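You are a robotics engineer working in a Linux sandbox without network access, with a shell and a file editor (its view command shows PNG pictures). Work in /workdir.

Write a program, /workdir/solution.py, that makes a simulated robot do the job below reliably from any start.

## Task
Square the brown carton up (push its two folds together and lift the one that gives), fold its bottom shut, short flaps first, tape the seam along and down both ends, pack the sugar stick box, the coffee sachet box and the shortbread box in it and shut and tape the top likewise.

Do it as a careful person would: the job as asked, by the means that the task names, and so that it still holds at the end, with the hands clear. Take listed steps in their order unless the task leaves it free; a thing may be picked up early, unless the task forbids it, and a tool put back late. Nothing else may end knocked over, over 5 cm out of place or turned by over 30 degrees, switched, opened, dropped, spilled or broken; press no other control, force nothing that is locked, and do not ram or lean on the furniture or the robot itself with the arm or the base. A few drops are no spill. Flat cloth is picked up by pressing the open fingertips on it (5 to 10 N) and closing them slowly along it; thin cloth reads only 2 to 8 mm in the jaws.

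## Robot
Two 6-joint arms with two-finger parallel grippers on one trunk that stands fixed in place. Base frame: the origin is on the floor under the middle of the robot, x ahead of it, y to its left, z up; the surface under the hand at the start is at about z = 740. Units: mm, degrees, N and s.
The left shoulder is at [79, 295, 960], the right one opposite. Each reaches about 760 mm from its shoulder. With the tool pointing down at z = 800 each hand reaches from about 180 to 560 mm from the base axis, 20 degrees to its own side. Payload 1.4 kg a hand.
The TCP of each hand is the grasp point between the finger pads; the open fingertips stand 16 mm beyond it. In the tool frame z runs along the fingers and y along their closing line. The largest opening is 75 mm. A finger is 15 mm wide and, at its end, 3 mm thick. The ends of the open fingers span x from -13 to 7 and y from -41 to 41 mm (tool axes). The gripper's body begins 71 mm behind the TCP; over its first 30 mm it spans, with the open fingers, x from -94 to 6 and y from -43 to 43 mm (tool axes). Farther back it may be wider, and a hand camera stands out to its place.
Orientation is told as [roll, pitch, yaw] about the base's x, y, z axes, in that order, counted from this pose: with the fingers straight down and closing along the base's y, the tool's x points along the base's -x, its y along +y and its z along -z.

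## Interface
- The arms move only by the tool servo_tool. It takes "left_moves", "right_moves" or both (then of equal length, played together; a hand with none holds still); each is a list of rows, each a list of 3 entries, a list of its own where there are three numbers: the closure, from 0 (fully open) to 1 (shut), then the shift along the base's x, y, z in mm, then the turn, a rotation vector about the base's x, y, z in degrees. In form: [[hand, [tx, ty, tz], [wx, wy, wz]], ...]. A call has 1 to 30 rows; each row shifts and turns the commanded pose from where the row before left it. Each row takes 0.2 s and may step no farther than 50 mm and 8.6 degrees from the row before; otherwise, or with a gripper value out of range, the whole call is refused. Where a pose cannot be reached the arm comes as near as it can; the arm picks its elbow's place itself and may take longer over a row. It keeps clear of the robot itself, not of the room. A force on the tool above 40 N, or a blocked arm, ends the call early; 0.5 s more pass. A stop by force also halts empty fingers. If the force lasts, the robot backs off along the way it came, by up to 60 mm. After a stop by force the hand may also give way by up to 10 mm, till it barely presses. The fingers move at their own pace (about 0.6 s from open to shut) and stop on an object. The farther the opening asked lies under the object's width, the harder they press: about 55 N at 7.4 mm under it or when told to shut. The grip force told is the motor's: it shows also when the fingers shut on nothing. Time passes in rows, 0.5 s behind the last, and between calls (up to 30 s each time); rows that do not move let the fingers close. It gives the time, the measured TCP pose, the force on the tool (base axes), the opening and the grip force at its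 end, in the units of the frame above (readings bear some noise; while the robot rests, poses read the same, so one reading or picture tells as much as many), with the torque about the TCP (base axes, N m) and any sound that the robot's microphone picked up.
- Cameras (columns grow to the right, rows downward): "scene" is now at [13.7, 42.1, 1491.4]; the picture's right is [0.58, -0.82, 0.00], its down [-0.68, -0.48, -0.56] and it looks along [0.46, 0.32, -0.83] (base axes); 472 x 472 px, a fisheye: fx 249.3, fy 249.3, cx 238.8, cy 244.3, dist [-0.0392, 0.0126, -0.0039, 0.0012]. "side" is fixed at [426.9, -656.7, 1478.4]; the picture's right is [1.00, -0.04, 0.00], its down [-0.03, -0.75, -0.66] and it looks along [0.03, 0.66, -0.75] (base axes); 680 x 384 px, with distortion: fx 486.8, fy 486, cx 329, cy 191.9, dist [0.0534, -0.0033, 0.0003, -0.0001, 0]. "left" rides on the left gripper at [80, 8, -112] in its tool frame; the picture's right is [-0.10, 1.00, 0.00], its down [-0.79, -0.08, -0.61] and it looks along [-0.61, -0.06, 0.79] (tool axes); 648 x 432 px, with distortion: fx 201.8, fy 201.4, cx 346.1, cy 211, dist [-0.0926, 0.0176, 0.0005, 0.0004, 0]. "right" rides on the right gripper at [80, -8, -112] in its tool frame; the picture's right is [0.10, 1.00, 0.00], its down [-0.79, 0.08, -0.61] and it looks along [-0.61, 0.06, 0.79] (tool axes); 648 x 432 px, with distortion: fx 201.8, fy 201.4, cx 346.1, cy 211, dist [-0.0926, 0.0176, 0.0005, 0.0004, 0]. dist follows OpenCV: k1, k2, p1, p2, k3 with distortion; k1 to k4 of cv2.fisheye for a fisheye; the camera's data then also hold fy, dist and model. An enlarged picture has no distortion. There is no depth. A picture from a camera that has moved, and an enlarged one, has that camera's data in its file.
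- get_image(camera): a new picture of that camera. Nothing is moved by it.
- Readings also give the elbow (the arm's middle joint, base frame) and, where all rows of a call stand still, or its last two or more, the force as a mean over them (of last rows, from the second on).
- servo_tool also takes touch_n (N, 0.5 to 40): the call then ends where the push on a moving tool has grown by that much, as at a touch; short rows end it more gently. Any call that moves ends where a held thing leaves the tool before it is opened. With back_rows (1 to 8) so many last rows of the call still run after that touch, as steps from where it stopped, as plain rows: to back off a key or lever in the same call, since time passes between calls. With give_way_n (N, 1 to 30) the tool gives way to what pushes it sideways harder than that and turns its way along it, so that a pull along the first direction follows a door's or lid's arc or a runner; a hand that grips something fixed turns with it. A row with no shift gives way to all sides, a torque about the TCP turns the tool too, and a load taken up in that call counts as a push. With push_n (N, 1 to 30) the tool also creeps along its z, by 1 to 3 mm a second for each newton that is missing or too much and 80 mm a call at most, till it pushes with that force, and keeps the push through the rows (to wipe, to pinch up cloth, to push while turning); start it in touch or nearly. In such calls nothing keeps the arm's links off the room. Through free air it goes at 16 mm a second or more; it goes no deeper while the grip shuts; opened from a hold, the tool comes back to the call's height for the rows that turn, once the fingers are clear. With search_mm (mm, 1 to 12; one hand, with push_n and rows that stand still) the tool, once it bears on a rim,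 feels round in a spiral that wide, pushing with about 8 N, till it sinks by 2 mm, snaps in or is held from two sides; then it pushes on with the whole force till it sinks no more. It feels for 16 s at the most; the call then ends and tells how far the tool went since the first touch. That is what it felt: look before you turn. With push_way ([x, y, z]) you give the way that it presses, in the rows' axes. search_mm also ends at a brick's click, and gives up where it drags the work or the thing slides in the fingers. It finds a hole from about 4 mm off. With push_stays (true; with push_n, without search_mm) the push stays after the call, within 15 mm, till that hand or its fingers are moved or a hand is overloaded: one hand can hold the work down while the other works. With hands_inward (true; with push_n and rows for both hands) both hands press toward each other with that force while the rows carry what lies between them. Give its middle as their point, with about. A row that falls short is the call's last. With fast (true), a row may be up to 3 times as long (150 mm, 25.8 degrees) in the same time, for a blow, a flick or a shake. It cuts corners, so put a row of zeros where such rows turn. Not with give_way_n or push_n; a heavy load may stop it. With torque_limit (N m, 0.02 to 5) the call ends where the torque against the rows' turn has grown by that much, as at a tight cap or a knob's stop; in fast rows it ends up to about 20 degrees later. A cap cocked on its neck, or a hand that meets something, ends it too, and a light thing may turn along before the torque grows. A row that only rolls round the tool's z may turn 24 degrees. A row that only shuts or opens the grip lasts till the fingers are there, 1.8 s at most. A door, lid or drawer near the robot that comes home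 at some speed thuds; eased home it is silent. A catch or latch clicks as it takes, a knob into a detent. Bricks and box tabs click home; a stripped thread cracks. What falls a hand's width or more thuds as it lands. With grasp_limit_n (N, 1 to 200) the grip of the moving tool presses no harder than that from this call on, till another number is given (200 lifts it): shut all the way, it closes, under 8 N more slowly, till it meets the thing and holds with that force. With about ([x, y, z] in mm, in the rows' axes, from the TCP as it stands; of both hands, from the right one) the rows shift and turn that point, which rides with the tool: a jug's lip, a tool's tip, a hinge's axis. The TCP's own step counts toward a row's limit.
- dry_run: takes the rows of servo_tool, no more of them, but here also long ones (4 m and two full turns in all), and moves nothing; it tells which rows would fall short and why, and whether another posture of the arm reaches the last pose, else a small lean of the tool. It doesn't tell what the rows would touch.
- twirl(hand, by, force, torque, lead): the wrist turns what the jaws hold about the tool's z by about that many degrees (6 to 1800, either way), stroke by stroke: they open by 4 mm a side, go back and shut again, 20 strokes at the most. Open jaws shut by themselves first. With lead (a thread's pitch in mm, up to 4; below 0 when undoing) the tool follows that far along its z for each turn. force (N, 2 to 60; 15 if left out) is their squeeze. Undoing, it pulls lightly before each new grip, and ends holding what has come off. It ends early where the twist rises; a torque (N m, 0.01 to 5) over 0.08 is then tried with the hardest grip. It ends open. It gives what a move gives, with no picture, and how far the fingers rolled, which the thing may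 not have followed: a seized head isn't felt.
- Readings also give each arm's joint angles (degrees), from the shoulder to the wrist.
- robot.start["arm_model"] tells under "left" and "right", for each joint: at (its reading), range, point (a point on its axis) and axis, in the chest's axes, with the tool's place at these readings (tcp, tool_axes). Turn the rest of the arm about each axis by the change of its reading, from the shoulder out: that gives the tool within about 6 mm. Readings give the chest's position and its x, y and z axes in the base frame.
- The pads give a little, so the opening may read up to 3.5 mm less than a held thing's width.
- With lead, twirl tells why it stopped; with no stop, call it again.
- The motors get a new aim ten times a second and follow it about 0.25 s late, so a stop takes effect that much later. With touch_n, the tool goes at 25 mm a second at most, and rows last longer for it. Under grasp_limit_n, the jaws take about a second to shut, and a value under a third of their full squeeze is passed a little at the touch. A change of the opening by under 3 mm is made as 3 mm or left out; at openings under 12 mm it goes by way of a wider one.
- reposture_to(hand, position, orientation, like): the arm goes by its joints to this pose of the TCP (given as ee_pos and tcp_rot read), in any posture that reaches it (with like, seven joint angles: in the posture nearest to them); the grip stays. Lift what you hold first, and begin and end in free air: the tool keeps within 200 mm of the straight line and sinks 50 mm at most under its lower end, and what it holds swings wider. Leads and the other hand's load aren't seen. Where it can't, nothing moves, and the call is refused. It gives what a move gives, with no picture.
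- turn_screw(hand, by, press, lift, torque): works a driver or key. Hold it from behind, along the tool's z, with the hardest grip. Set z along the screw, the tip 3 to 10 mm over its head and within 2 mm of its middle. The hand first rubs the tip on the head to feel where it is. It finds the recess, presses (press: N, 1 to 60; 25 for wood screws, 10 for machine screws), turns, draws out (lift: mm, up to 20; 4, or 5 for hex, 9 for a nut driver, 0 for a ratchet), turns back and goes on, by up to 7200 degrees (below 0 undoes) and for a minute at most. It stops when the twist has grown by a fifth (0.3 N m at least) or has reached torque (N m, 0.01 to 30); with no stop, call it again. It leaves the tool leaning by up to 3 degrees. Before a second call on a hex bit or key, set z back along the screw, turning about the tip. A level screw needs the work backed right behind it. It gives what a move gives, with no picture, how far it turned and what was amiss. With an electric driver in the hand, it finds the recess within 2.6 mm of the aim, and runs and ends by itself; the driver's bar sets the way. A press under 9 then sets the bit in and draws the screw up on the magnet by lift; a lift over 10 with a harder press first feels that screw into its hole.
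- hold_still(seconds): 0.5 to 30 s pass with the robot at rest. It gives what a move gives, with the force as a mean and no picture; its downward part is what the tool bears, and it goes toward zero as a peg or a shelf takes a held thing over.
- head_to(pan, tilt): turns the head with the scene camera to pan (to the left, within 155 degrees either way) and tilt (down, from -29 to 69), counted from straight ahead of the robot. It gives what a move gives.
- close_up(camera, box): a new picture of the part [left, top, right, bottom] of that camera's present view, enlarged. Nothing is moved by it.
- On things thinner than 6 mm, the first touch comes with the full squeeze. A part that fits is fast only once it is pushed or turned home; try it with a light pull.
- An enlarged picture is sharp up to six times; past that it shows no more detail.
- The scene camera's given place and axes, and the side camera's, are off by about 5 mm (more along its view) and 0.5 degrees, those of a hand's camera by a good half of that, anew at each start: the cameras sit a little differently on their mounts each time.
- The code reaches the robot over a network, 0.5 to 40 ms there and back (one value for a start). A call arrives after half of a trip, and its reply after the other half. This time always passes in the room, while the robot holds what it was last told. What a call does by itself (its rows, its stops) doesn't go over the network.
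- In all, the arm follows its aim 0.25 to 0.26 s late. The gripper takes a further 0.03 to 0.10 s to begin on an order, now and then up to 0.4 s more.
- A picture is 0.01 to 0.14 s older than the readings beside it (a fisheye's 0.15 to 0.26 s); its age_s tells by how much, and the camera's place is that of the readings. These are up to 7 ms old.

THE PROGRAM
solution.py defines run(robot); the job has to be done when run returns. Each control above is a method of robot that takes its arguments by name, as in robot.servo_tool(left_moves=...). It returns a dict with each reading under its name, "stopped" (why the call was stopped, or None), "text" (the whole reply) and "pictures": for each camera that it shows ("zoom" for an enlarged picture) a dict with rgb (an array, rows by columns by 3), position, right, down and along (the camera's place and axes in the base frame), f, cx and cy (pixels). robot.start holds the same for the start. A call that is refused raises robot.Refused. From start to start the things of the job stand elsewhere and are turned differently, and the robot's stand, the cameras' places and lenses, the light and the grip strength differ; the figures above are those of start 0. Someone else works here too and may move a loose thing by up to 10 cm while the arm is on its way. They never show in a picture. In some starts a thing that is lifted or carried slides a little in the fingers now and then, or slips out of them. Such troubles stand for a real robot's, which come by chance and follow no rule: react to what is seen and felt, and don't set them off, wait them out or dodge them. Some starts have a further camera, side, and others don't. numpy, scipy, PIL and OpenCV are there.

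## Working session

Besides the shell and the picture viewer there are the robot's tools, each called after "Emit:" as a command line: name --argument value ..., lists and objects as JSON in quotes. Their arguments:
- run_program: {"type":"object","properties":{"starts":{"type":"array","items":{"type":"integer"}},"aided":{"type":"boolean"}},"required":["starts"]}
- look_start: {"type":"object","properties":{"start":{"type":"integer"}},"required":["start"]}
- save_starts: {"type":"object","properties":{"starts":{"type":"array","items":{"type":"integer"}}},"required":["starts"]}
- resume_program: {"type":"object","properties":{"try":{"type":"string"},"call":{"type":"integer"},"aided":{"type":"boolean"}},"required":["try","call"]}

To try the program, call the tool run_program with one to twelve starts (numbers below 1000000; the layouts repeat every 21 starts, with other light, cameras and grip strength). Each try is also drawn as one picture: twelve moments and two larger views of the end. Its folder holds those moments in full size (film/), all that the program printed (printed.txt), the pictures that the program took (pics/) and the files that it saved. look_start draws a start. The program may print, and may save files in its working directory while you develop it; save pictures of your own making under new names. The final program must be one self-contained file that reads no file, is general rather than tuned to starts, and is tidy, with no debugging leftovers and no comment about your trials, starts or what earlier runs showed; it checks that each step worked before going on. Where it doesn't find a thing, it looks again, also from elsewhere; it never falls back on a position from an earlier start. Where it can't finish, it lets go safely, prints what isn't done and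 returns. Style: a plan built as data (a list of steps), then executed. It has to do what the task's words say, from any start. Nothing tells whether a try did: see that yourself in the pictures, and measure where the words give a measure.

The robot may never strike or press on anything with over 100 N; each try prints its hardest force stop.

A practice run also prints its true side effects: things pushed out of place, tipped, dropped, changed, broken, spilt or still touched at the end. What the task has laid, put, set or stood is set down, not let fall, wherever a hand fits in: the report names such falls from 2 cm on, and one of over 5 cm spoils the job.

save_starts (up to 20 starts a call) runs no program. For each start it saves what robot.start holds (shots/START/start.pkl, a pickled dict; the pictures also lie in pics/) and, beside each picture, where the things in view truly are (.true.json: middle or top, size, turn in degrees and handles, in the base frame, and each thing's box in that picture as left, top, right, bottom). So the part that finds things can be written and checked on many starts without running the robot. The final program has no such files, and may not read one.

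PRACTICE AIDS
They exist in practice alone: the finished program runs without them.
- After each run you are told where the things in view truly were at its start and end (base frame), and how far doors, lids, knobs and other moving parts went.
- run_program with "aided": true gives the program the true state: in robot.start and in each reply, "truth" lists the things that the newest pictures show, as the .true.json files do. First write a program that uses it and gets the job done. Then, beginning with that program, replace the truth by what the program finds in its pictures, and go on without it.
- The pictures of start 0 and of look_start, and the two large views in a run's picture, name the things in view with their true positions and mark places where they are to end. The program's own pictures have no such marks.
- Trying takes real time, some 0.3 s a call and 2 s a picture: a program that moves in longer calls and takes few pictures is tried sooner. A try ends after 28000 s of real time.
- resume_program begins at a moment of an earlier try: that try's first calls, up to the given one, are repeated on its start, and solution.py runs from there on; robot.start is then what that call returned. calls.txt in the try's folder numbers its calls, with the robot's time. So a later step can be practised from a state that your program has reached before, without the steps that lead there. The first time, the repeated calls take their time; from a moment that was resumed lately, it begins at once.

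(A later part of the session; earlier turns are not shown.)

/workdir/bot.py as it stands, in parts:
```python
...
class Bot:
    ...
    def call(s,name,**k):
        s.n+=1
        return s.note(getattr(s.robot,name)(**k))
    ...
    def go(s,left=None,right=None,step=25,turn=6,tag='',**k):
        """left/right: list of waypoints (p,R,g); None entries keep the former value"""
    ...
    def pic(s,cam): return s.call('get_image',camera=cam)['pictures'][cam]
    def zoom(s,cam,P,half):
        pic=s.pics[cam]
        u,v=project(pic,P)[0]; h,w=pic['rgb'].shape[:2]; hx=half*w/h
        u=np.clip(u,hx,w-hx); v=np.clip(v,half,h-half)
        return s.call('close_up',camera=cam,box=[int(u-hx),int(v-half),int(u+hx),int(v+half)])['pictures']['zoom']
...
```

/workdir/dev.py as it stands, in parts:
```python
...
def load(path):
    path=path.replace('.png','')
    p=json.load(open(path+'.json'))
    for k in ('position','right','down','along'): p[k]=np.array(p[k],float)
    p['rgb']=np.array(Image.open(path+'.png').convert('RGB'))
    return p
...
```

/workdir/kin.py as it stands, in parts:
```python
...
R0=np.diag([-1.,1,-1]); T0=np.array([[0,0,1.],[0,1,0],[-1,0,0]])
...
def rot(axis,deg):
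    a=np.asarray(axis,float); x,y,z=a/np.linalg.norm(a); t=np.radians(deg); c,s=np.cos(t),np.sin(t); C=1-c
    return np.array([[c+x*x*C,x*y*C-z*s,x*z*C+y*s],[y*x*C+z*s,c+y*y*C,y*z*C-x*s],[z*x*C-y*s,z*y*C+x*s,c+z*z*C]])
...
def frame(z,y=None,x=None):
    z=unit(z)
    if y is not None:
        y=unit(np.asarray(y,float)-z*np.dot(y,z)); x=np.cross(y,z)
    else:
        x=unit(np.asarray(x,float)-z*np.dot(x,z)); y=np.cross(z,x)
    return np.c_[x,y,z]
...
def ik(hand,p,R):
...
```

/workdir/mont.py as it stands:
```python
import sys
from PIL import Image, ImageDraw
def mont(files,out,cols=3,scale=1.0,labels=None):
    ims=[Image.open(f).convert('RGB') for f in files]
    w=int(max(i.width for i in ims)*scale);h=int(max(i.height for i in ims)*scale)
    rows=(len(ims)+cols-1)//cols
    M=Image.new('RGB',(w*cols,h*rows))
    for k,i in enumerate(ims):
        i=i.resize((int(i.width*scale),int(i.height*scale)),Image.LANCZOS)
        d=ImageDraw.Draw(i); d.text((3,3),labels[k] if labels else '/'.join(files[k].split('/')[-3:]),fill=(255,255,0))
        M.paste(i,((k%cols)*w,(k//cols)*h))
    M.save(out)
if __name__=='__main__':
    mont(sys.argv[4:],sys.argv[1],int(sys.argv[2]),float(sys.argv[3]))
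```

```bash
cd /workdir; cat last.sh; cat lib0.py; cat dev.py; cat shots/1/pics/*scene*.true.json | head -150
```

```text
#!/bin/bash
# last.sh cols scale pattern [slice]  -> montage of newest run's pictures
R=${RUN:-$(ls -d runs/* | sort -t/ -k2 -V | tail -1)}
F=$(ls $R/pics/*$3*.png | grep -v /000_ | sed -n "${4:-1,\$}p")
python3 mont.py v/a.png $1 $2 $F
import numpy as np, json, pickle, time, cv2
from scipy.spatial.transform import Rotation as Rot
def project(p, P):
    P=np.atleast_2d(np.asarray(P,float))-p['position']
    x,y,z=P@p['right'],P@p['down'],P@p['along']
    d=p.get('dist')
    if p.get('model')=='fisheye':
        r=np.hypot(x,y); th=np.arctan2(r,z); t2=th*th
        s=th*(1+d[0]*t2+d[1]*t2**2+d[2]*t2**3+d[3]*t2**4)/np.maximum(r,1e-9)
        u,v=x*s,y*s
    else:
        u,v=x/z,y/z
        if d is not None:
            r2=u*u+v*v; k=1+d[0]*r2+d[1]*r2**2+d[4]*r2**3
            u,v=u*k+2*d[2]*u*v+d[3]*(r2+2*u*u), v*k+d[2]*(r2+2*v*v)+2*d[3]*u*v
    return np.c_[p['cx']+p['f']*u,p['cy']+p.get('fy',p['f'])*v]
def zoom_at(robot,cam,pic,P,half):
    u,v=project(pic,P)[0]
    h,w=pic['rgb'].shape[:2]
    hx=half*w/h
    return robot.close_up(camera=cam,box=[int(max(0,u-hx)),int(max(0,v-half)),int(min(w,u+hx)),int(min(h,v+half))])
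import json, numpy as np, cv2
from PIL import Image
from lib0 import project
def load(path):
    path=path.replace('.png','')
    p=json.load(open(path+'.json'))
    for k in ('position','right','down','along'): p[k]=np.array(p[k],float)
    p['rgb']=np.array(Image.open(path+'.png').convert('RGB'))
    return p
def ortho(p,o,u,v,ur,vr,res=0.5):
    us=np.arange(ur[0],ur[1],res); vs=np.arange(vr[1],vr[0],-res)
    U,V=np.meshgrid(us,vs)
    P=np.asarray(o,float)+U[...,None]*np.asarray(u,float)+V[...,None]*np.asarray(v,float)
    q=project(p,P.reshape(-1,3)).astype(np.float32).reshape(*U.shape,2)
    return cv2.remap(p['rgb'],q[...,0],q[...,1],cv2.INTER_CUBIC)
def grid(im,ur,vr,res,step=20):
    im=im.copy(); ov=im.copy()
    for a in range(int(np.ceil(ur[0]/step))*step,int(ur[1]),step):
        x=int((a-ur[0])/res); cv2.line(ov,(x,0),(x,im.shape[0]),(0,255,255),1); cv2.putText(im,str(a),(x+1,10),0,0.33,(0,0,255));cv2.putText(ov,str(a),(x+1,10),0,0.33,(0,0,255))
    for a in range(int(np.ceil(vr[0]/step))*step,int(vr[1]),step):
        y=int((vr[1]-a)/res); cv2.line(ov,(0,y),(im.shape[1],y),(0,255,255),1); cv2.putText(im,str(a),(1,y-1),0,0.33,(0,0,255));cv2.putText(ov,str(a),(1,y-1),0,0.33,(0,0,255))
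    return cv2.addWeighted(im,0.7,ov,0.3,0)
{"time_s": 0.0, "things": [{"name": "brown carton", "centre": [471.0, -60.0, 742.0], "size": [240.0, 101.0, 4.0], "yaw": -88.0, "tilt": 0, "foot_top_z": [740.0, 743.0]}, {"name": "sugar stick box", "centre": [330.0, 179.0, 758.0], "size": [125.0, 52.0, 36.0], "yaw": 31.0, "tilt": 0, "foot_top_z": [740.0, 776.0], "box": [180, 265, 210, 308]}, {"name": "brown carton inside", "top": [427.0, -62.0, 828.0], "size": [228.0, 158.0], "yaw": -88.0}, {"name": "coffee sachet box", "centre": [462.0, 197.0, 760.0], "size": [115.0, 54.0, 40.0], "yaw": -97.0, "tilt": 0, "foot_top_z": [740.0, 780.0], "box": [177, 239, 215, 263]}, {"name": "shortbread box", "centre": [582.0, 190.0, 757.0], "size": [135.0, 50.0, 34.0], "yaw": 12.0, "tilt": 0, "foot_top_z": [740.0, 774.0], "box": [198, 207, 212, 242]}, {"name": "brown carton left bottom flap", "centre": [380.0, -29.0, 749.0], "handles": [[346.0, -58.0, 750.0]], "moves": "turns", "axis": [0.04, -1.0, 0.03], "pivot": [423.0, -27.0, 749.0], "now": 0.0, "shut_open": [90.0, 0.0], "box": [235, 267, 286, 292]}, {"name": "brown carton front bottom flap", "centre": [377.0, -64.0, 742.0], "handles": [[341.0, -27.0, 742.0]], "moves": "turns", "axis": [-0.04, 1.0, 0.0], "pivot": [420.0, -62.0, 742.0], "now": 0.0, "shut_open": [90.0, 0.0], "box": [235, 269, 306, 296]}, {"name": "brown carton back bottom flap", "centre": [384.0, -234.0, 752.0], "handles": [[351.0, -274.0, 752.0]], "moves": "turns", "axis": [0.04, -1.0, 0.0], "pivot": [428.0, -232.0, 752.0], "now": 0.0, "shut_open": [90.0, 0.0], "box": [286, 268, 354, 296]}, {"name": "brown carton left wall", "centre": [470.0, -25.0, 749.0], "moves": "turns", "axis": [-1.0, -0.04, 0.0], "pivot": [473.0, -110.0, 750.0], "now": 2.0, "shut_open": [90.0, 0.0], "box":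 [235, 243, 285, 268]}, {"name": "brown carton right bottom flap", "centre": [390.0, -269.0, 745.0], "handles": [[354.0, -243.0, 744.0]], "moves": "turns", "axis": [-0.04, 1.0, -0.03], "pivot": [433.0, -267.0, 745.0], "now": -0.0, "shut_open": [90.0, 0.0]}, {"name": "brown carton back wall", "centre": [478.0, -230.0, 752.0], "moves": "turns", "axis": [-1.0, -0.04, 0.0], "pivot": [483.0, -350.0, 750.0], "now": 178.0, "shut_open": [90.0, 0.0], "box": [285, 246, 351, 272]}, {"name": "brown carton left top flap", "centre": [559.0, -21.0, 749.0], "handles": [[594.0, -20.0, 749.0]], "moves": "turns", "axis": [-0.04, 1.0, -0.03], "pivot": [516.0, -23.0, 749.0], "now": 0.0, "shut_open": [90.0, 0.0], "box": [237, 224, 276, 244]}, {"name": "brown carton right wall", "centre": [480.0, -265.0, 745.0], "moves": "turns", "axis": [-1.0, -0.04, 0.0], "pivot": [476.0, -180.0, 743.0], "now": 2.0, "shut_open": [90.0, 0.0]}, {"name": "brown carton front top flap", "centre": [565.0, -56.0, 742.0], "handles": [[600.0, -55.0, 742.0]], "moves": "turns", "axis": [0.04, -1.0, 0.0], "pivot": [522.0, -58.0, 742.0], "now": 0.0, "shut_open": [90.0, 0.0]}, {"name": "brown carton back top flap", "centre": [572.0, -226.0, 752.0], "handles": [[607.0, -225.0, 752.0]], "moves": "turns", "axis": [-0.04, 1.0, 0.0], "pivot": [529.0, -228.0, 752.0], "now": 0.0, "shut_open": [90.0, 0.0], "box": [321, 226, 345, 246]}, {"name": "brown carton right top flap", "centre": [570.0, -261.0, 745.0], "handles": [[604.0, -260.0, 745.0]], "moves": "turns", "axis": [0.04, -1.0, 0.03], "pivot": [526.0, -263.0, 745.0], "now": -0.0, "shut_open": [90.0, 0.0]}]}
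```

```bash
cd /workdir; cat runs/013_start1/printed.txt | cut -c1-260; ls runs/013_start1 runs/013_start1/pics runs/013_start1/film; ls v; python3 mont.py v/a.png 2 1 shots/1/pics/000_side.png runs/013_start1/pics/*side.png
```

```text
#32 t=28.5  r p[ 489.5 -366.4  762.3] e[1.8 0.1 2.7] er[ 0.8 -0.4  0.3] F[-0.8  0.1  1. ] w0.0 
   truth [471.0, -49.0, 742.0] -87.0 0  bW=173.7 lW=6.3 rW=6.3
#33 t=29.6  r p[ 485.6 -339.8  756.5] e[-0.5 -3.2 -2.6] er[0.5 0.3 0.2] F[-3.8 -1.2  0.6] w0.0 
   truth [471.0, -49.0, 742.0] -87.0 0  bW=173.8 lW=6.2 rW=6.2
#34 t=30.9  r p[ 488.9 -334.4  779.4] e[  3.8 -17.5  -3.5] er[-1.9 -0.8 -0.6] F[ 3.6 -4.7 -1.8] w0.0 
   truth [472.0, -48.0, 742.0] -87.0 0  bW=166.1 lW=13.9 rW=13.9
#35 t=32.5  r p[ 488.3 -319.8  818.9] e[  4.1 -19.4  -2.4] er[-2.6 -1.2 -0.7] F[ 1.3 -3.9 -2. ] w0.0 
   truth [472.0, -48.0, 742.0] -87.0 0  bW=151.9 lW=28.1 rW=28.1
#36 t=34.2  r p[ 487.8 -286.2  863.9] e[  5.2 -18.   -1. ] er[-2.8 -1.2 -0.7] F[-6.2 -3.4 -1.2] w0.0 
   truth [473.0, -49.0, 742.0] -86.0 0  bW=132.6 lW=47.4 rW=47.4
#38 t=36.0  r p[ 485.4 -239.4  896.4] e[  5.2 -16.8   2. ] er[-2.4 -1.4 -0.6] F[-2.  -2.8 -0.3] w0.0 
   truth [473.0, -49.0, 742.0] -86.0 0  bW=112.7 lW=67.3 rW=67.3
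#39 t=37.9  r p[ 481.9 -175.6  907. ] e[  4.7 -10.    4. ] er[-1.2 -1.5 -0.3] F[ 6.6 -1.6  2.2] w0.0 
   truth [473.0, -50.0, 743.0] -86.0 1  bW=89.7 lW=90.3 rW=90.3
#40 t=39.5  r p[ 477.8 -148.8  900.5] e[  2.9 -26.4   4.2] er[-3.9 -1.  -0.9] F[-6.4 -7.1 -0.3] w0.0 
   truth [473.0, -60.0, 744.0] -87.0 1  bW=75.6 lt=1.1 lW=104.4 rW=104.4
#42 t=41.5  r p[ 478.4 -187.1  913.8] e[ 0.2 -1.3 -3.9] er[-0.2 -0.  -0.1] F[ 2.3  0.9 -0.5] w0.0 
   truth [473.0, -50.0, 748.0] -87.0 2  bW=95.7 lt=1.1 lW=84.3 rW=84.3
#43 t=43.6  r p[ 482.  -261.5  912.9] e[-0.2  0.6 -3. ] er[0.2 0.2 0. ] F[-1.5  0.7 -1.4] w0.0 
   truth [472.0, -50.0, 742.0] -87.0 0  bW=143.7 lt=1.0 lW=36.3 rW=36.3
#44 t=46.0  r p[ 484.8 -342.1  894.9] e[-1.7  0.7  1.5] er[0.3 0.1 0. ] F[-5.1  1.5 -0.2] w0.0 
   truth [472.0, -50.0, 742.0] -87.0 0  bW=144.8 lt=1.0 lW=35.2 rW=35.2
   truth [472.0, -50.0, 742.0] -87.0 0  bW=144.8 lt=1.0 lW=35.2 rW=35.2
runs/013_start1:
calls.txt
cmdlog.pkl
film
film.png
pics
printed.txt
solution.py

runs/013_start1/film:
00_23s.png
01_28s.png
02_28s.png
03_34s.png
04_34s.png
05_40s.png
06_40s.png
07_46s.png
08_46s.png
09_57s.png
10_57s.png
11_57s.png

runs/013_start1/pics:
047_side.json
047_side.png
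052_side.json
052_side.png
057_side.json
057_side.png
a.png
b.png
```

View /workdir/v/a.png

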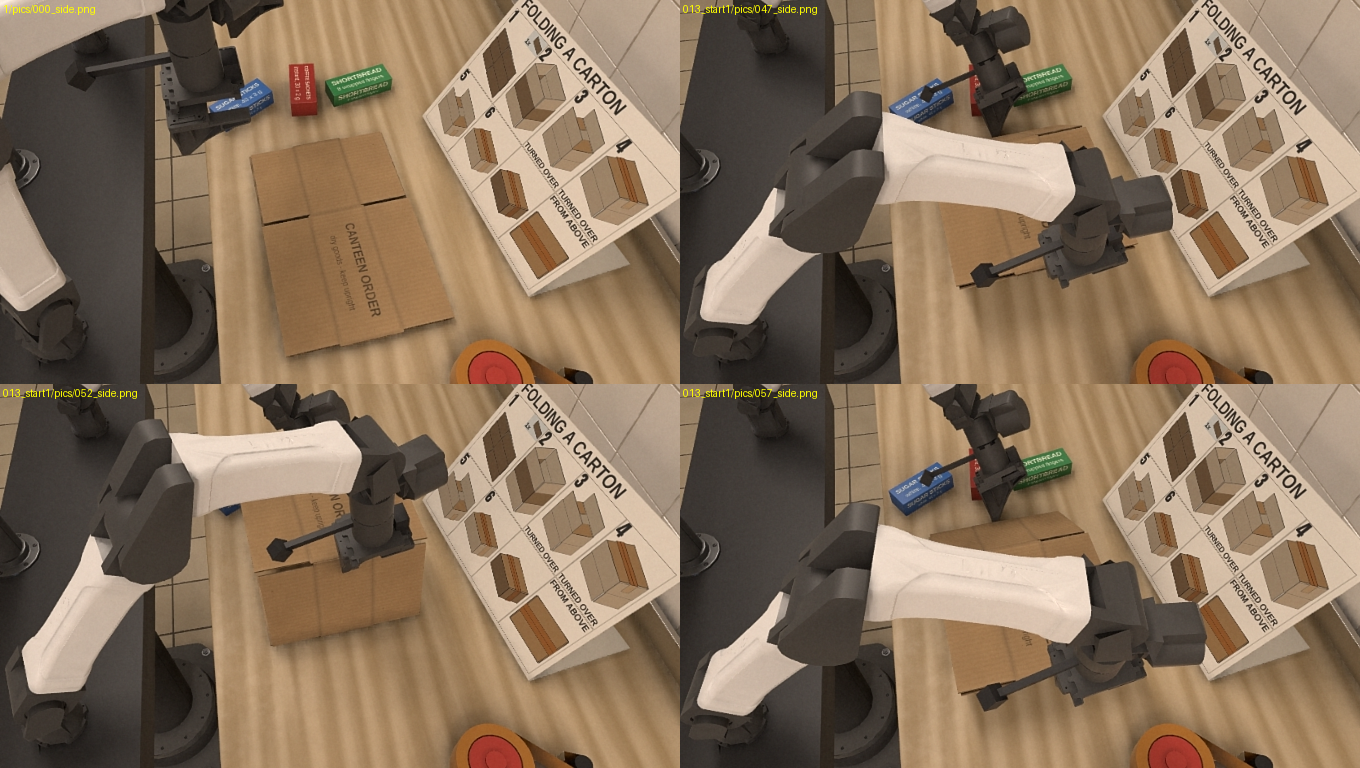

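```bash
cd /workdir; python3 - <<'E'
import json,glob
for s in range(21):
    T={}
    for f in glob.glob(f'shots/{s}/pics/*.true.json'):
        for t in json.load(open(f))['things']: T[t['name']]=t
    g=[t for k,t in T.items() if 'gun' in k]
    c=T.get('brown carton',{})
    print(s,c.get('centre'),c.get('yaw'),[(t['name'],t['centre'],t.get('yaw'),t.get('handles')) for t in g], [ (t['centre'],t.get('size')) for k,t in T.items() if 'leaf' in k])
E
cat runs/013_start1/calls.txt | head -8 | cut -c1-200
```

```text
0 [418.0, -45.0, 742.0] -94.0 [] []
1 [471.0, -60.0, 742.0] -88.0 [] []
2 [339.0, -45.0, 742.0] -90.0 [] []
3 [495.0, -15.0, 742.0] -90.0 [] []
4 [493.0, -203.0, 742.0] -102.0 [] []
5 [473.0, -170.0, 742.0] -81.0 [] []
6 None None [] []
7 [467.0, -54.0, 742.0] -89.0 [] []
8 [494.0, -222.0, 742.0] -95.0 [] []
9 [349.0, -172.0, 742.0] -77.0 [] []
10 [451.0, -59.0, 742.0] -104.0 [] []
11 [366.0, -137.0, 742.0] -88.0 [('red tape gun', [540.0, -490.0, 769.0], 9.0, [[450.0, -521.0, 769.0]])] []
12 None None [] []
13 [395.0, -65.0, 742.0] -90.0 [] []
14 [502.0, -170.0, 742.0] -94.0 [] []
15 [445.0, -126.0, 742.0] -67.0 [] []
16 [457.0, -147.0, 742.0] -82.0 [] []
17 [336.0, -73.0, 742.0] -89.0 [] []
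18 [371.0, -82.0, 742.0] -90.0 [] []
19 [459.0, -134.0, 742.0] -69.0 [] []
20 [491.0, -117.0, 742.0] -60.0 [] []
1 1.2 s head_to
2 4.0 s servo_tool
3 5.1 s servo_tool
4 6.0 s servo_tool
5 6.8 s servo_tool
6 7.5 s servo_tool
7 8.3 s servo_tool
8 9.0 s servo_tool
```

```bash
cd /workdir; cat > solution.py <<'E'
import sys,warnings; sys.path.insert(0,'/workdir'); warnings.simplefilter('ignore')
from bot import *
def run(robot):
    b=Bot(robot)
    b.call('head_to',pan=-25,tilt=50)
    b.go(left=(np.array([200,500,1000.]),rot(Z,50)@R0,0),right=(np.array([170,-600,1020.]),rot(Z,-70)@R0,0),step=45,turn=8)
    b.pic('scene')
    for k,t in b.T.items():
        if 'carton' not in t['name']: print(t)
    g=b.T['red tape gun']; c=np.array(g['centre']); y=np.radians(g['yaw']); u=np.array([np.cos(y),np.sin(y),0]); v=np.cross(Z,u)
    G=c-u*45-v*19
    R=frame(-Z,x=u)
    print(ik('right',G,R),ik('right',G,frame(-Z,x=-u)))
    R=frame(-Z,x=-u)
    b.go(right=[(G+Z*120,R,0.3)],step=45,turn=8); b.pic('right')
    b.go(right=[(G+Z*0,R,0.3)],step=25); b.pic('right')
    b.go(right=[(None,None,1),(None,None,1)])
    b.go(right=[(G+Z*150,)]); b.pic('right'); b.pic('scene')
    print(b.T['red tape gun'])
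    b.zoom('scene',G+Z*150+u*100,60)
E
```

```text
(no output)
```

Emit:
run_program --starts '[1]' --aided true

```text
start 1: the program crashed; ended at 4 s after 3 calls; force stops 0; side effects: none; picture: runs/014_start1/film.png
truly, at the start (base frame, mm): brown carton middle [471.0, -60.0, 742.0], turned -88.0 degrees; sugar stick box middle [330.0, 179.0, 758.0], turned 31.0 degrees; brown carton inside top [427.0, -62.0, 828.0], turned -88.0 degrees; coffee sachet box middle [462.0, 197.0, 760.0], turned -97.0 degrees; shortbread box middle [582.0, 190.0, 757.0], turned 12.0 degrees; brown carton left bottom flap middle [380.0, -29.0, 749.0], turned to 0.0 degrees (shut 90.0, open 0.0); brown carton front bottom flap middle [377.0, -64.0, 742.0], turned to 0.0 degrees (shut 90.0, open 0.0); brown carton back bottom flap middle [384.0, -234.0, 752.0], turned to 0.0 degrees (shut 90.0, open 0.0); brown carton left wall middle [470.0, -25.0, 749.0], turned to 2.0 degrees (shut 90.0, open 0.0); brown carton right bottom flap middle [390.0, -269.0, 745.0], turned to -0.0 degrees (shut 90.0, open 0.0); brown carton back wall middle [478.0, -230.0, 752.0], turned to 178.0 degrees (shut 90.0, open 0.0); brown carton left top flap middle [559.0, -21.0, 749.0], turned to 0.0 degrees (shut 90.0, open 0.0); brown carton right wall middle [480.0, -265.0, 745.0], turned to 2.0 degrees (shut 90.0, open 0.0); brown carton front top flap middle [565.0, -56.0, 742.0], turned to 0.0 degrees (shut 90.0, open 0.0); brown carton back top flap middle [572.0, -226.0, 752.0], turned to 0.0 degrees (shut 90.0, open 0.0); brown carton right top flap middle [570.0, -261.0, 745.0], turned to -0.0 degrees (shut 90.0, open 0.0)
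truly, at the end (base frame, mm): brown carton middle [471.0, -60.0, 742.0], turned -88.0 degrees; sugar stick box middle [330.0, 179.0, 758.0], turned 31.0 degrees; brown carton inside top [427.0, -62.0, 828.0], turned -88.0 degrees; coffee sachet box middle [462.0, 197.0, 760.0], turned -97.0 degrees; shortbread box middle [582.0, 190.0, 757.0], turned 12.0 degrees
truly, parts that move: brown carton left bottom flap turns from 90 (shut) to 0 (open) degrees: 0 at the start, 0 to 0 on the way, 0 at the end; brown carton front bottom flap turns from 90 (shut) to 0 (open) degrees: 0 at the start, 0 to 0 on the way, 0 at the end; brown carton back bottom flap turns from 90 (shut) to 0 (open) degrees: 0 at the start, 0 to 0 on the way, 0 at the end; brown carton left wall turns from 90 (shut) to 0 (open) degrees: 2 at the start, 2 to 2 on the way, 2 at the end; brown carton right bottom flap turns from 90 (shut) to 0 (open) degrees: -0 at the start, -0 to -0 on the way, -0 at the end; brown carton back wall turns from 90 (shut) to 0 (open) degrees: 178 at the start, 178 to 178 on the way, 178 at the end; brown carton left top flap turns from 90 (shut) to 0 (open) degrees: 0 at the start, 0 to 0 on the way, 0 at the end; brown carton right wall turns from 90 (shut) to 0 (open) degrees: 2 at the start, 2 to 2 on the way, 2 at the end
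!! margin  right -0.8 11 12 [-69.9  21.6  69.6  88.8  90.    0.1]
#2 t=4.4  l p[ 199.1  498.  1000.3] e[-0.9 -2.   0.3] er[0.4 0.  0.1] F[-1.3 -5.1 -3.7] w75.1 | r p[ 173.5 -590.2 1020.2] e[3.5 9.8 0.2] er[-0.6 -0.1  1.6] F[-2.5  6.7 -5. ] w75.1  right hand out of reach, approached as far as the arm can: row 12 (row 12: joint 4 at its end (1 is at the shoulder); short by 10.0 mm and 1.0 degrees)
{'name': 'sugar stick box', 'centre': [330.0, 179.0, 758.0], 'size': [125.0, 52.0, 36.0], 'yaw': 31.0, 'tilt': 0, 'foot_top_z': [740.0, 776.0], 'n': 3}
{'name': 'coffee sachet box', 'centre': [462.0, 197.0, 760.0], 'size': [115.0, 54.0, 40.0], 'yaw': -97.0, 'tilt': 0, 'foot_top_z': [740.0, 780.0], 'n': 3}
{'name': 'shortbread box', 'centre': [582.0, 190.0, 757.0], 'size': [135.0, 50.0, 34.0], 'yaw': 12.0, 'tilt': 0, 'foot_top_z': [740.0, 774.0], 'n': 3}
Traceback (most recent call last):
  File "solution.py", line 10, in run
    g=b.T['red tape gun']; c=np.array(g['centre']); y=np.radians(g['yaw']); u=np.array([np.cos(y),np.sin(y),0]); v=np.cross(Z,u)
      ~~~^^^^^^^^^^^^^^^^
KeyError: 'red tape gun'
```

```bash
cd /workdir; ls runs/014_start1/pics; python3 mont.py v/a.png 1 1.6 runs/014_start1/pics/00[1-9]*scene.png
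```

```text
000_left.json
000_left.png
000_right.json
000_right.png
000_scene.json
000_scene.png
000_side.json
000_side.png
003_scene.json
003_scene.png
```

View /workdir/v/a.png

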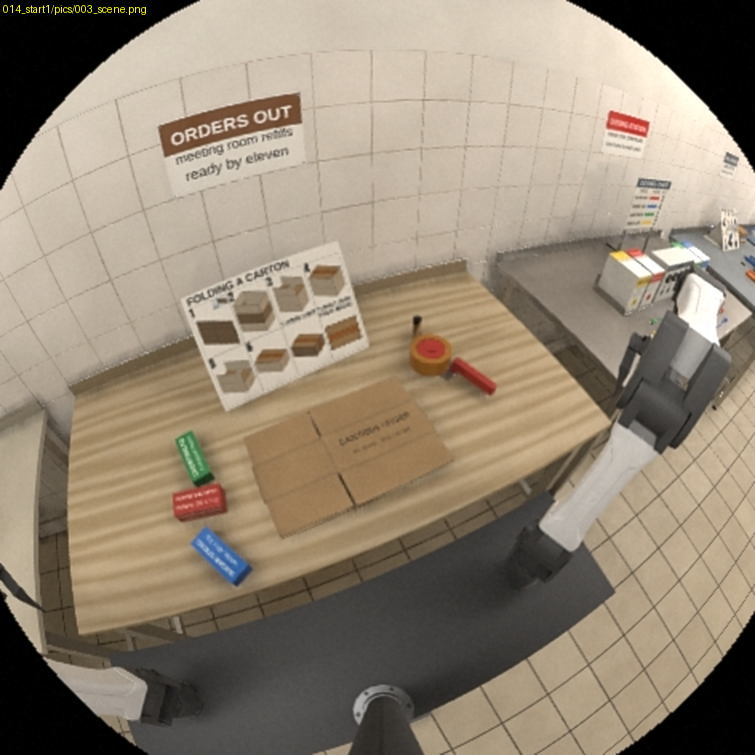

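```bash
cd /workdir; cat > solution.py <<'E'
import sys,warnings; sys.path.insert(0,'/workdir'); warnings.simplefilter('ignore')
from bot import *
def run(robot):
    b=Bot(robot)
    b.call('head_to',pan=-25,tilt=50)
    b.go(left=(np.array([200,500,1000.]),rot(Z,50)@R0,0),right=(np.array([200,-600,1000.]),rot(Z,-60)@R0,0),step=45,turn=8)
    b.pic('scene'); b.zoom('scene',np.array([560,-490,770.]),55)
    for k,t in b.T.items():
        if 'carton' not in t['name']: print(t)
    g=b.T['red tape gun']; c=np.array(g['centre']); y=np.radians(g['yaw']); u=np.array([np.cos(y),np.sin(y),0]); v=np.cross(Z,u)
    G=c-u*45-v*19
    R=frame(-Z,x=u)
    print(ik('right',G,R),ik('right',G,frame(-Z,x=-u)))
    R=frame(-Z,x=-u)
    b.go(right=[(G+Z*120,R,0.3)],step=45,turn=8); b.pic('right')
    b.go(right=[(G+Z*0,R,0.3)],step=25); b.pic('right')
    b.go(right=[(None,None,1),(None,None,1)])
    b.go(right=[(G+Z*150,)]); b.pic('right'); b.pic('scene')
    b.zoom('scene',G+Z*150+u*100,60)
    print(b.T['red tape gun'])
E
```

```text
(no output)
```

Emit:
run_program --starts '[1]' --aided true

```text
start 1: the program crashed; ended at 4 s after 4 calls; force stops 0; side effects: none; picture: runs/015_start1/film.png
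truly, at the start (base frame, mm): brown carton middle [471.0, -60.0, 742.0], turned -88.0 degrees; sugar stick box middle [330.0, 179.0, 758.0], turned 31.0 degrees; brown carton inside top [427.0, -62.0, 828.0], turned -88.0 degrees; coffee sachet box middle [462.0, 197.0, 760.0], turned -97.0 degrees; shortbread box middle [582.0, 190.0, 757.0], turned 12.0 degrees; brown carton left bottom flap middle [380.0, -29.0, 749.0], turned to 0.0 degrees (shut 90.0, open 0.0); brown carton front bottom flap middle [377.0, -64.0, 742.0], turned to 0.0 degrees (shut 90.0, open 0.0); brown carton back bottom flap middle [384.0, -234.0, 752.0], turned to 0.0 degrees (shut 90.0, open 0.0); brown carton left wall middle [470.0, -25.0, 749.0], turned to 2.0 degrees (shut 90.0, open 0.0); brown carton right bottom flap middle [390.0, -269.0, 745.0], turned to -0.0 degrees (shut 90.0, open 0.0); brown carton back wall middle [478.0, -230.0, 752.0], turned to 178.0 degrees (shut 90.0, open 0.0); brown carton left top flap middle [559.0, -21.0, 749.0], turned to 0.0 degrees (shut 90.0, open 0.0); brown carton right wall middle [480.0, -265.0, 745.0], turned to 2.0 degrees (shut 90.0, open 0.0); brown carton front top flap middle [565.0, -56.0, 742.0], turned to 0.0 degrees (shut 90.0, open 0.0); brown carton back top flap middle [572.0, -226.0, 752.0], turned to 0.0 degrees (shut 90.0, open 0.0); brown carton right top flap middle [570.0, -261.0, 745.0], turned to -0.0 degrees (shut 90.0, open 0.0)
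truly, at the end (base frame, mm): brown carton middle [471.0, -60.0, 742.0], turned -88.0 degrees; sugar stick box middle [330.0, 179.0, 758.0], turned 31.0 degrees; brown carton inside top [427.0, -62.0, 828.0], turned -88.0 degrees; coffee sachet box middle [462.0, 197.0, 760.0], turned -97.0 degrees; shortbread box middle [582.0, 190.0, 757.0], turned 12.0 degrees
truly, parts that move: brown carton left bottom flap turns from 90 (shut) to 0 (open) degrees: 0 at the start, 0 to 0 on the way, 0 at the end; brown carton front bottom flap turns from 90 (shut) to 0 (open) degrees: 0 at the start, 0 to 0 on the way, 0 at the end; brown carton back bottom flap turns from 90 (shut) to 0 (open) degrees: 0 at the start, 0 to 0 on the way, 0 at the end; brown carton left wall turns from 90 (shut) to 0 (open) degrees: 2 at the start, 2 to 2 on the way, 2 at the end; brown carton right bottom flap turns from 90 (shut) to 0 (open) degrees: -0 at the start, -0 to -0 on the way, -0 at the end; brown carton back wall turns from 90 (shut) to 0 (open) degrees: 178 at the start, 178 to 178 on the way, 178 at the end; brown carton left top flap turns from 90 (shut) to 0 (open) degrees: 0 at the start, 0 to 0 on the way, 0 at the end; brown carton right wall turns from 90 (shut) to 0 (open) degrees: 2 at the start, 2 to 2 on the way, 2 at the end
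#2 t=4.4  l p[ 198.8  497.9 1000.1] e[-1.2 -2.1  0.1] er[0.1 0.2 0.2] F[-1.1 -4.9 -3.5] w75.1 | r p[ 201.2 -599.2 1001.8] e[1.2 0.8 1.8] er[-0.1  0.1  0. ] F[-4.4 10.1 -6.3] w75.1 
{'name': 'sugar stick box', 'centre': [330.0, 179.0, 758.0], 'size': [125.0, 52.0, 36.0], 'yaw': 31.0, 'tilt': 0, 'foot_top_z': [740.0, 776.0], 'n': 4}
{'name': 'coffee sachet box', 'centre': [462.0, 197.0, 760.0], 'size': [115.0, 54.0, 40.0], 'yaw': -97.0, 'tilt': 0, 'foot_top_z': [740.0, 780.0], 'n': 4}
{'name': 'shortbread box', 'centre': [582.0, 190.0, 757.0], 'size': [135.0, 50.0, 34.0], 'yaw': 12.0, 'tilt': 0, 'foot_top_z': [740.0, 774.0], 'n': 4}
Traceback (most recent call last):
  File "solution.py", line 10, in run
    g=b.T['red tape gun']; c=np.array(g['centre']); y=np.radians(g['yaw']); u=np.array([np.cos(y),np.sin(y),0]); v=np.cross(Z,u)
      ~~~^^^^^^^^^^^^^^^^
KeyError: 'red tape gun'
```

```bash
cd /workdir; cat > solution.py <<'E'
import sys,warnings; sys.path.insert(0,'/workdir'); warnings.simplefilter('ignore')
from bot import *
def run(robot):
    b=Bot(robot)
    b.call('head_to',pan=-15,tilt=50)
    c=np.array([540,-490,769.]); y=np.radians(9); u=np.array([np.cos(y),np.sin(y),0]); v=np.cross(Z,u)
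    G=c-u*45-v*19
    R=frame(-Z,x=-u)
    b.go(left=(np.array([200,500,1000.]),rot(Z,50)@R0,0),right=[(G+Z*200,R,0.3)],step=45,turn=8); b.pic('right')
    b.go(right=[(G+Z*0,R,0.3)],step=25); b.pic('right')
    b.go(right=[(None,None,1),(None,None,1)])
    b.go(right=[(G+Z*150,)]); b.pic('right'); b.pic('side'); b.pic('scene')
    b.zoom('scene',G+Z*150+u*100,60)
    print(b.T.get('red tape gun'))
    R=frame(X,x=Y)
    for R in (frame(X,x=Y),frame(X,x=-Y)): print(ik('right',[400,-300,1000],R))
E
```

```text
(no output)
```

Emit:
run_program --starts '[11]' --aided true

```text
start 11: the program ran to its end; ended at 9 s after 11 calls; force stops 0; side effects: none; picture: runs/016_start11/film.png
truly, at the start (base frame, mm): brown carton middle [366.0, -137.0, 742.0], turned -88.0 degrees; sugar stick box middle [342.0, 131.0, 758.0], turned -89.0 degrees; brown carton inside top [321.0, -139.0, 828.0], turned -88.0 degrees; coffee sachet box middle [489.0, 90.0, 760.0], turned -80.0 degrees; shortbread box middle [533.0, 239.0, 757.0], turned -163.0 degrees; brown carton left wall middle [364.0, -102.0, 749.0], turned to 2.0 degrees (shut 90.0, open 0.0); brown carton front bottom flap middle [272.0, -141.0, 742.0], turned to 0.0 degrees (shut 90.0, open 0.0); brown carton left bottom flap middle [274.0, -106.0, 749.0], turned to 0.0 degrees (shut 90.0, open 0.0); brown carton front top flap middle [459.0, -133.0, 742.0], turned to 0.0 degrees (shut 90.0, open 0.0); brown carton left top flap middle [454.0, -98.0, 749.0], turned to 0.0 degrees (shut 90.0, open 0.0); brown carton back wall middle [373.0, -306.0, 752.0], turned to 178.0 degrees (shut 90.0, open 0.0); brown carton back bottom flap middle [279.0, -310.0, 752.0], turned to 0.0 degrees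 (shut 90.0, open 0.0); brown carton back top flap middle [467.0, -303.0, 752.0], turned to 0.0 degrees (shut 90.0, open 0.0); red tape gun middle [540.0, -490.0, 769.0], turned 9.0 degrees
truly, at the end (base frame, mm): brown carton middle [367.0, -138.0, 742.0], turned -88.0 degrees; sugar stick box middle [342.0, 131.0, 758.0], turned -89.0 degrees; brown carton inside top [322.0, -140.0, 828.0], turned -88.0 degrees; coffee sachet box middle [489.0, 90.0, 760.0], turned -80.0 degrees; shortbread box middle [533.0, 239.0, 757.0], turned -163.0 degrees; brown carton back top flap middle [466.0, -305.0, 752.0], turned to 0.1 degrees (shut 90.0, open 0.0); red tape gun middle [540.0, -490.0, 769.0], turned 9.0 degrees; brown carton back wall middle [372.0, -308.0, 752.0], turned to 178.0 degrees (shut 90.0, open 0.0); brown carton back bottom flap middle [279.0, -311.0, 752.0], turned to 0.0 degrees (shut 90.0, open 0.0); brown carton front top flap middle [461.0, -135.0, 742.0], turned to 0.0 degrees (shut 90.0, open 0.0); brown carton left top flap middle [456.0, -100.0, 749.0], turned to 0.0 degrees (shut 90.0, open 0.0); brown carton left wall middle [366.0, -103.0, 749.0], turned to 2.0 degrees (shut 90.0, open 0.0); brown carton front bottom flap middle [273.0, -141.0, 742.0], turned to 0.0 degrees (shut 90.0, open 0.0); brown carton left bottom flap middle [276.0, -106.0, 749.0], turned to 0.0 degrees (shut 90.0, open 0.0)
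truly, parts that move: brown carton left wall turns from 90 (shut) to 0 (open) degrees: 2 at the start, 2 to 2 on the way, 2 at the end; brown carton front bottom flap turns from 90 (shut) to 0 (open) degrees: 0 at the start, 0 to 0 on the way, 0 at the end; brown carton left bottom flap turns from 90 (shut) to 0 (open) degrees: 0 at the start, 0 to 0 on the way, 0 at the end; brown carton front top flap turns from 90 (shut) to 0 (open) degrees: 0 at the start, 0 to 0 on the way, 0 at the end; brown carton left top flap turns from 90 (shut) to 0 (open) degrees: 0 at the start, 0 to 0 on the way, 0 at the end; brown carton back wall turns from 90 (shut) to 0 (open) degrees: 178 at the start, 178 to 178 on the way, 178 at the end; brown carton back bottom flap turns from 90 (shut) to 0 (open) degrees: 0 at the start, 0 to 0 on the way, 0 at the end; brown carton back top flap turns from 90 (shut) to 0 (open) degrees: 0 at the start, 0 to 0.1 on the way, 0.1 at the end
!! margin  right -61.0 8 9 [-23.4  90.  -47.2   0.   90.  -32.4]
#2 t=3.2  l p[233.3 503.5 987.9] e[ 33.3   3.5 -12.1] er[  0.4   0.1 -11.4] F[3.4 0.9 1.5] w74.9 | r p[ 451.1 -407.1  965.6] e[-47.4 108.7  -3.4] er[-0.  -0.4 -3.3] F[-14.6   4.   -5.2] w53.1  right hand out of reach, approached as far as the arm can: row 7 (row 7: joint 4 at its end (1 is at the shoulder); short by 38.0 mm and 1.0 degrees)
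!! margin  right -50.4 0 8 [-23.4  90.  -36.6   0.   90.  -32.4]
#4 t=5.4  r p[ 453.6 -405.8  767.6] e[-44.9 110.   -1.4] er[-0.  -0.4 -3.1] F[-7.4  1.3  3.5] w53.1 
#6 t=6.8  r p[ 451.  -403.8  765.2] e[-47.5 112.   -3.8] er[ 0.  -0.1 -3.1] F[ 0.5 -0.3  0.1] w0.0 
!! margin  right -40.7 5 6 [-23.4  90.  -27.    0.   90.  -32.4]
#7 t=8.5  r p[ 451.7 -404.7  909.9] e[-46.8 111.1  -9.1] er[ 0.1  0.2 -3.2] F[-10.    1.9  -2.6] w0.0 
{'name': 'red tape gun', 'centre': [540.0, -490.0, 769.0], 'size': [307.0, 125.0, 58.0], 'yaw': 9.0, 'tilt': 0, 'foot_top_z': [740.0, 798.0], 'handles': [[450.0, -521.0, 769.0]], 'n': 11}
[-14.2  -7.7 172.9 -75.2  75.8  90. ]
[ 14.2  -7.7 172.9 -75.2 104.2 -90. ]
```

```bash
cd /workdir; cat > solution.py <<'E'
import sys,warnings; sys.path.insert(0,'/workdir'); warnings.simplefilter('ignore')
from bot import *
def run(robot):
    b=Bot(robot)
    b.call('head_to',pan=-15,tilt=50)
    c=np.array([540,-490,769.]); y=np.radians(9); u=np.array([np.cos(y),np.sin(y),0]); v=np.cross(Z,u)
    G=c-u*42-v*19-Z*2
    R=rot(v,-40)@frame(-Z,x=-u); print(R[:,2])
    b.go(left=(np.array([200,500,1000.]),rot(Z,50)@R0,0),right=[(G+Z*150-u*60,R,0.3)],step=45,turn=8); b.pic('right')
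    b.go(right=[(G+Z*60-u*20,),(G+Z*0,R,0.3)],step=25); b.pic('right')
    b.go(right=[(None,None,1),(None,None,1)])
    print(b.T.get('red tape gun'))
    b.go(right=[(G+Z*150-u*50,)]); b.pic('right'); b.pic('side'); b.pic('scene')
    b.zoom('scene',G+Z*150+u*50,60)
    print(b.T.get('red tape gun'))
E
```

```text
(no output)
```

Emit:
run_program --starts '[11]' --aided true

```text
start 11: the program ran to its end; ended at 9 s after 11 calls; force stops 0; side effects: order gun is still touched; picture: runs/017_start11/film.png
truly, at the start (base frame, mm): brown carton middle [366.0, -137.0, 742.0], turned -88.0 degrees; sugar stick box middle [342.0, 131.0, 758.0], turned -89.0 degrees; brown carton inside top [321.0, -139.0, 828.0], turned -88.0 degrees; coffee sachet box middle [489.0, 90.0, 760.0], turned -80.0 degrees; shortbread box middle [533.0, 239.0, 757.0], turned -163.0 degrees; brown carton left wall middle [364.0, -102.0, 749.0], turned to 2.0 degrees (shut 90.0, open 0.0); brown carton front bottom flap middle [272.0, -141.0, 742.0], turned to 0.0 degrees (shut 90.0, open 0.0); brown carton left bottom flap middle [274.0, -106.0, 749.0], turned to 0.0 degrees (shut 90.0, open 0.0); brown carton front top flap middle [459.0, -133.0, 742.0], turned to 0.0 degrees (shut 90.0, open 0.0); brown carton left top flap middle [454.0, -98.0, 749.0], turned to 0.0 degrees (shut 90.0, open 0.0); brown carton back wall middle [373.0, -306.0, 752.0], turned to 178.0 degrees (shut 90.0, open 0.0); brown carton back bottom flap middle [279.0, -310.0, 752.0], turned to 0.0 degrees (shut 90.0, open 0.0); brown carton back top flap middle [467.0, -303.0, 752.0], turned to 0.0 degrees (shut 90.0, open 0.0); red tape gun middle [540.0, -490.0, 769.0],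 turned 9.0 degrees
truly, at the end (base frame, mm): brown carton middle [366.0, -137.0, 742.0], turned -88.0 degrees; sugar stick box middle [342.0, 131.0, 758.0], turned -89.0 degrees; brown carton inside top [321.0, -139.0, 828.0], turned -88.0 degrees; coffee sachet box middle [489.0, 90.0, 760.0], turned -80.0 degrees; shortbread box middle [533.0, 239.0, 757.0], turned -163.0 degrees; red tape gun middle [476.0, -491.0, 888.0], turned 8.0 degrees; brown carton right wall middle [374.0, -342.0, 745.0], turned to 2.0 degrees (shut 90.0, open 0.0); brown carton back top flap middle [467.0, -303.0, 752.0], turned to 0.0 degrees (shut 90.0, open 0.0); brown carton back wall middle [373.0, -306.0, 752.0], turned to 178.0 degrees (shut 90.0, open 0.0); brown carton back bottom flap middle [279.0, -310.0, 752.0], turned to 0.0 degrees (shut 90.0, open 0.0); brown carton front top flap middle [459.0, -133.0, 742.0], turned to 0.0 degrees (shut 90.0, open 0.0); brown carton front bottom flap middle [272.0, -141.0, 742.0], turned to 0.0 degrees (shut 90.0, open 0.0); brown carton left top flap middle [454.0, -98.0, 749.0], turned to 0.0 degrees (shut 90.0, open 0.0); brown carton left wall middle [364.0, -102.0, 749.0], turned to 2.0 degrees (shut 90.0, open 0.0)
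truly, parts that move: brown carton left wall turns from 90 (shut) to 0 (open) degrees: 2 at the start, 2 to 2 on the way, 2 at the end; brown carton front bottom flap turns from 90 (shut) to 0 (open) degrees: 0 at the start, 0 to 0 on the way, 0 at the end; brown carton left bottom flap turns from 90 (shut) to 0 (open) degrees: 0 at the start, 0 to 0 on the way, 0 at the end; brown carton front top flap turns from 90 (shut) to 0 (open) degrees: 0 at the start, 0 to 0 on the way, 0 at the end; brown carton left top flap turns from 90 (shut) to 0 (open) degrees: 0 at the start, 0 to 0 on the way, 0 at the end; brown carton back wall turns from 90 (shut) to 0 (open) degrees: 178 at the start, 178 to 178 on the way, 178 at the end; brown carton back bottom flap turns from 90 (shut) to 0 (open) degrees: 0 at the start, 0 to 0 on the way, 0 at the end; brown carton back top flap turns from 90 (shut) to 0 (open) degrees: 0 at the start, 0 to 0 on the way, 0 at the end
[ 0.6  0.1 -0.8]
#2 t=3.8  l p[ 200.9  500.5 1000. ] e[0.9 0.5 0. ] er[ 0.1  0.2 -0.7] F[1.9 0.4 0.4] w74.9 | r p[ 440.2 -525.7  917.8] e[-2.  -1.   0.8] er[-0.  0.  0.] F[-7.1  6.5 -1.4] w53.1 
#4 t=5.8  r p[ 500.1 -515.4  769. ] e[-1.4 -0.1  2. ] er[ 0.2 -0.1  0.3] F[ 0.5 -1.4  1.1] w53.1 
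#6 t=7.0  r p[ 500.8 -515.5  769.6] e[-0.7 -0.2  2.6] er[ 0.3 -0.3  0.1] F[-1.6  0.3  1.3] w21.8 
{'name': 'red tape gun', 'centre': [540.0, -491.0, 769.0], 'size': [307.0, 125.0, 58.0], 'yaw': 9.0, 'tilt': 0, 'foot_top_z': [740.0, 798.0], 'handles': [[451.0, -522.0, 769.0]], 'n': 6}
#7 t=8.9  r p[ 436.8 -516.1  893.5] e[-15.3   7.1 -23.5] er[ 1.5  4.9 -0.6] F[ 3.6 -2.5 -6.7] w21.8 
{'name': 'red tape gun', 'centre': [476.0, -491.0, 888.0], 'size': [307.0, 125.0, 58.0], 'yaw': 8.0, 'tilt': 6, 'foot_top_z': [843.0, 933.0], 'handles': [[387.0, -522.0, 896.0]], 'n': 11}
```

```bash
cd /workdir; ./last.sh 3 1 ''
```

```text
(no output)
```

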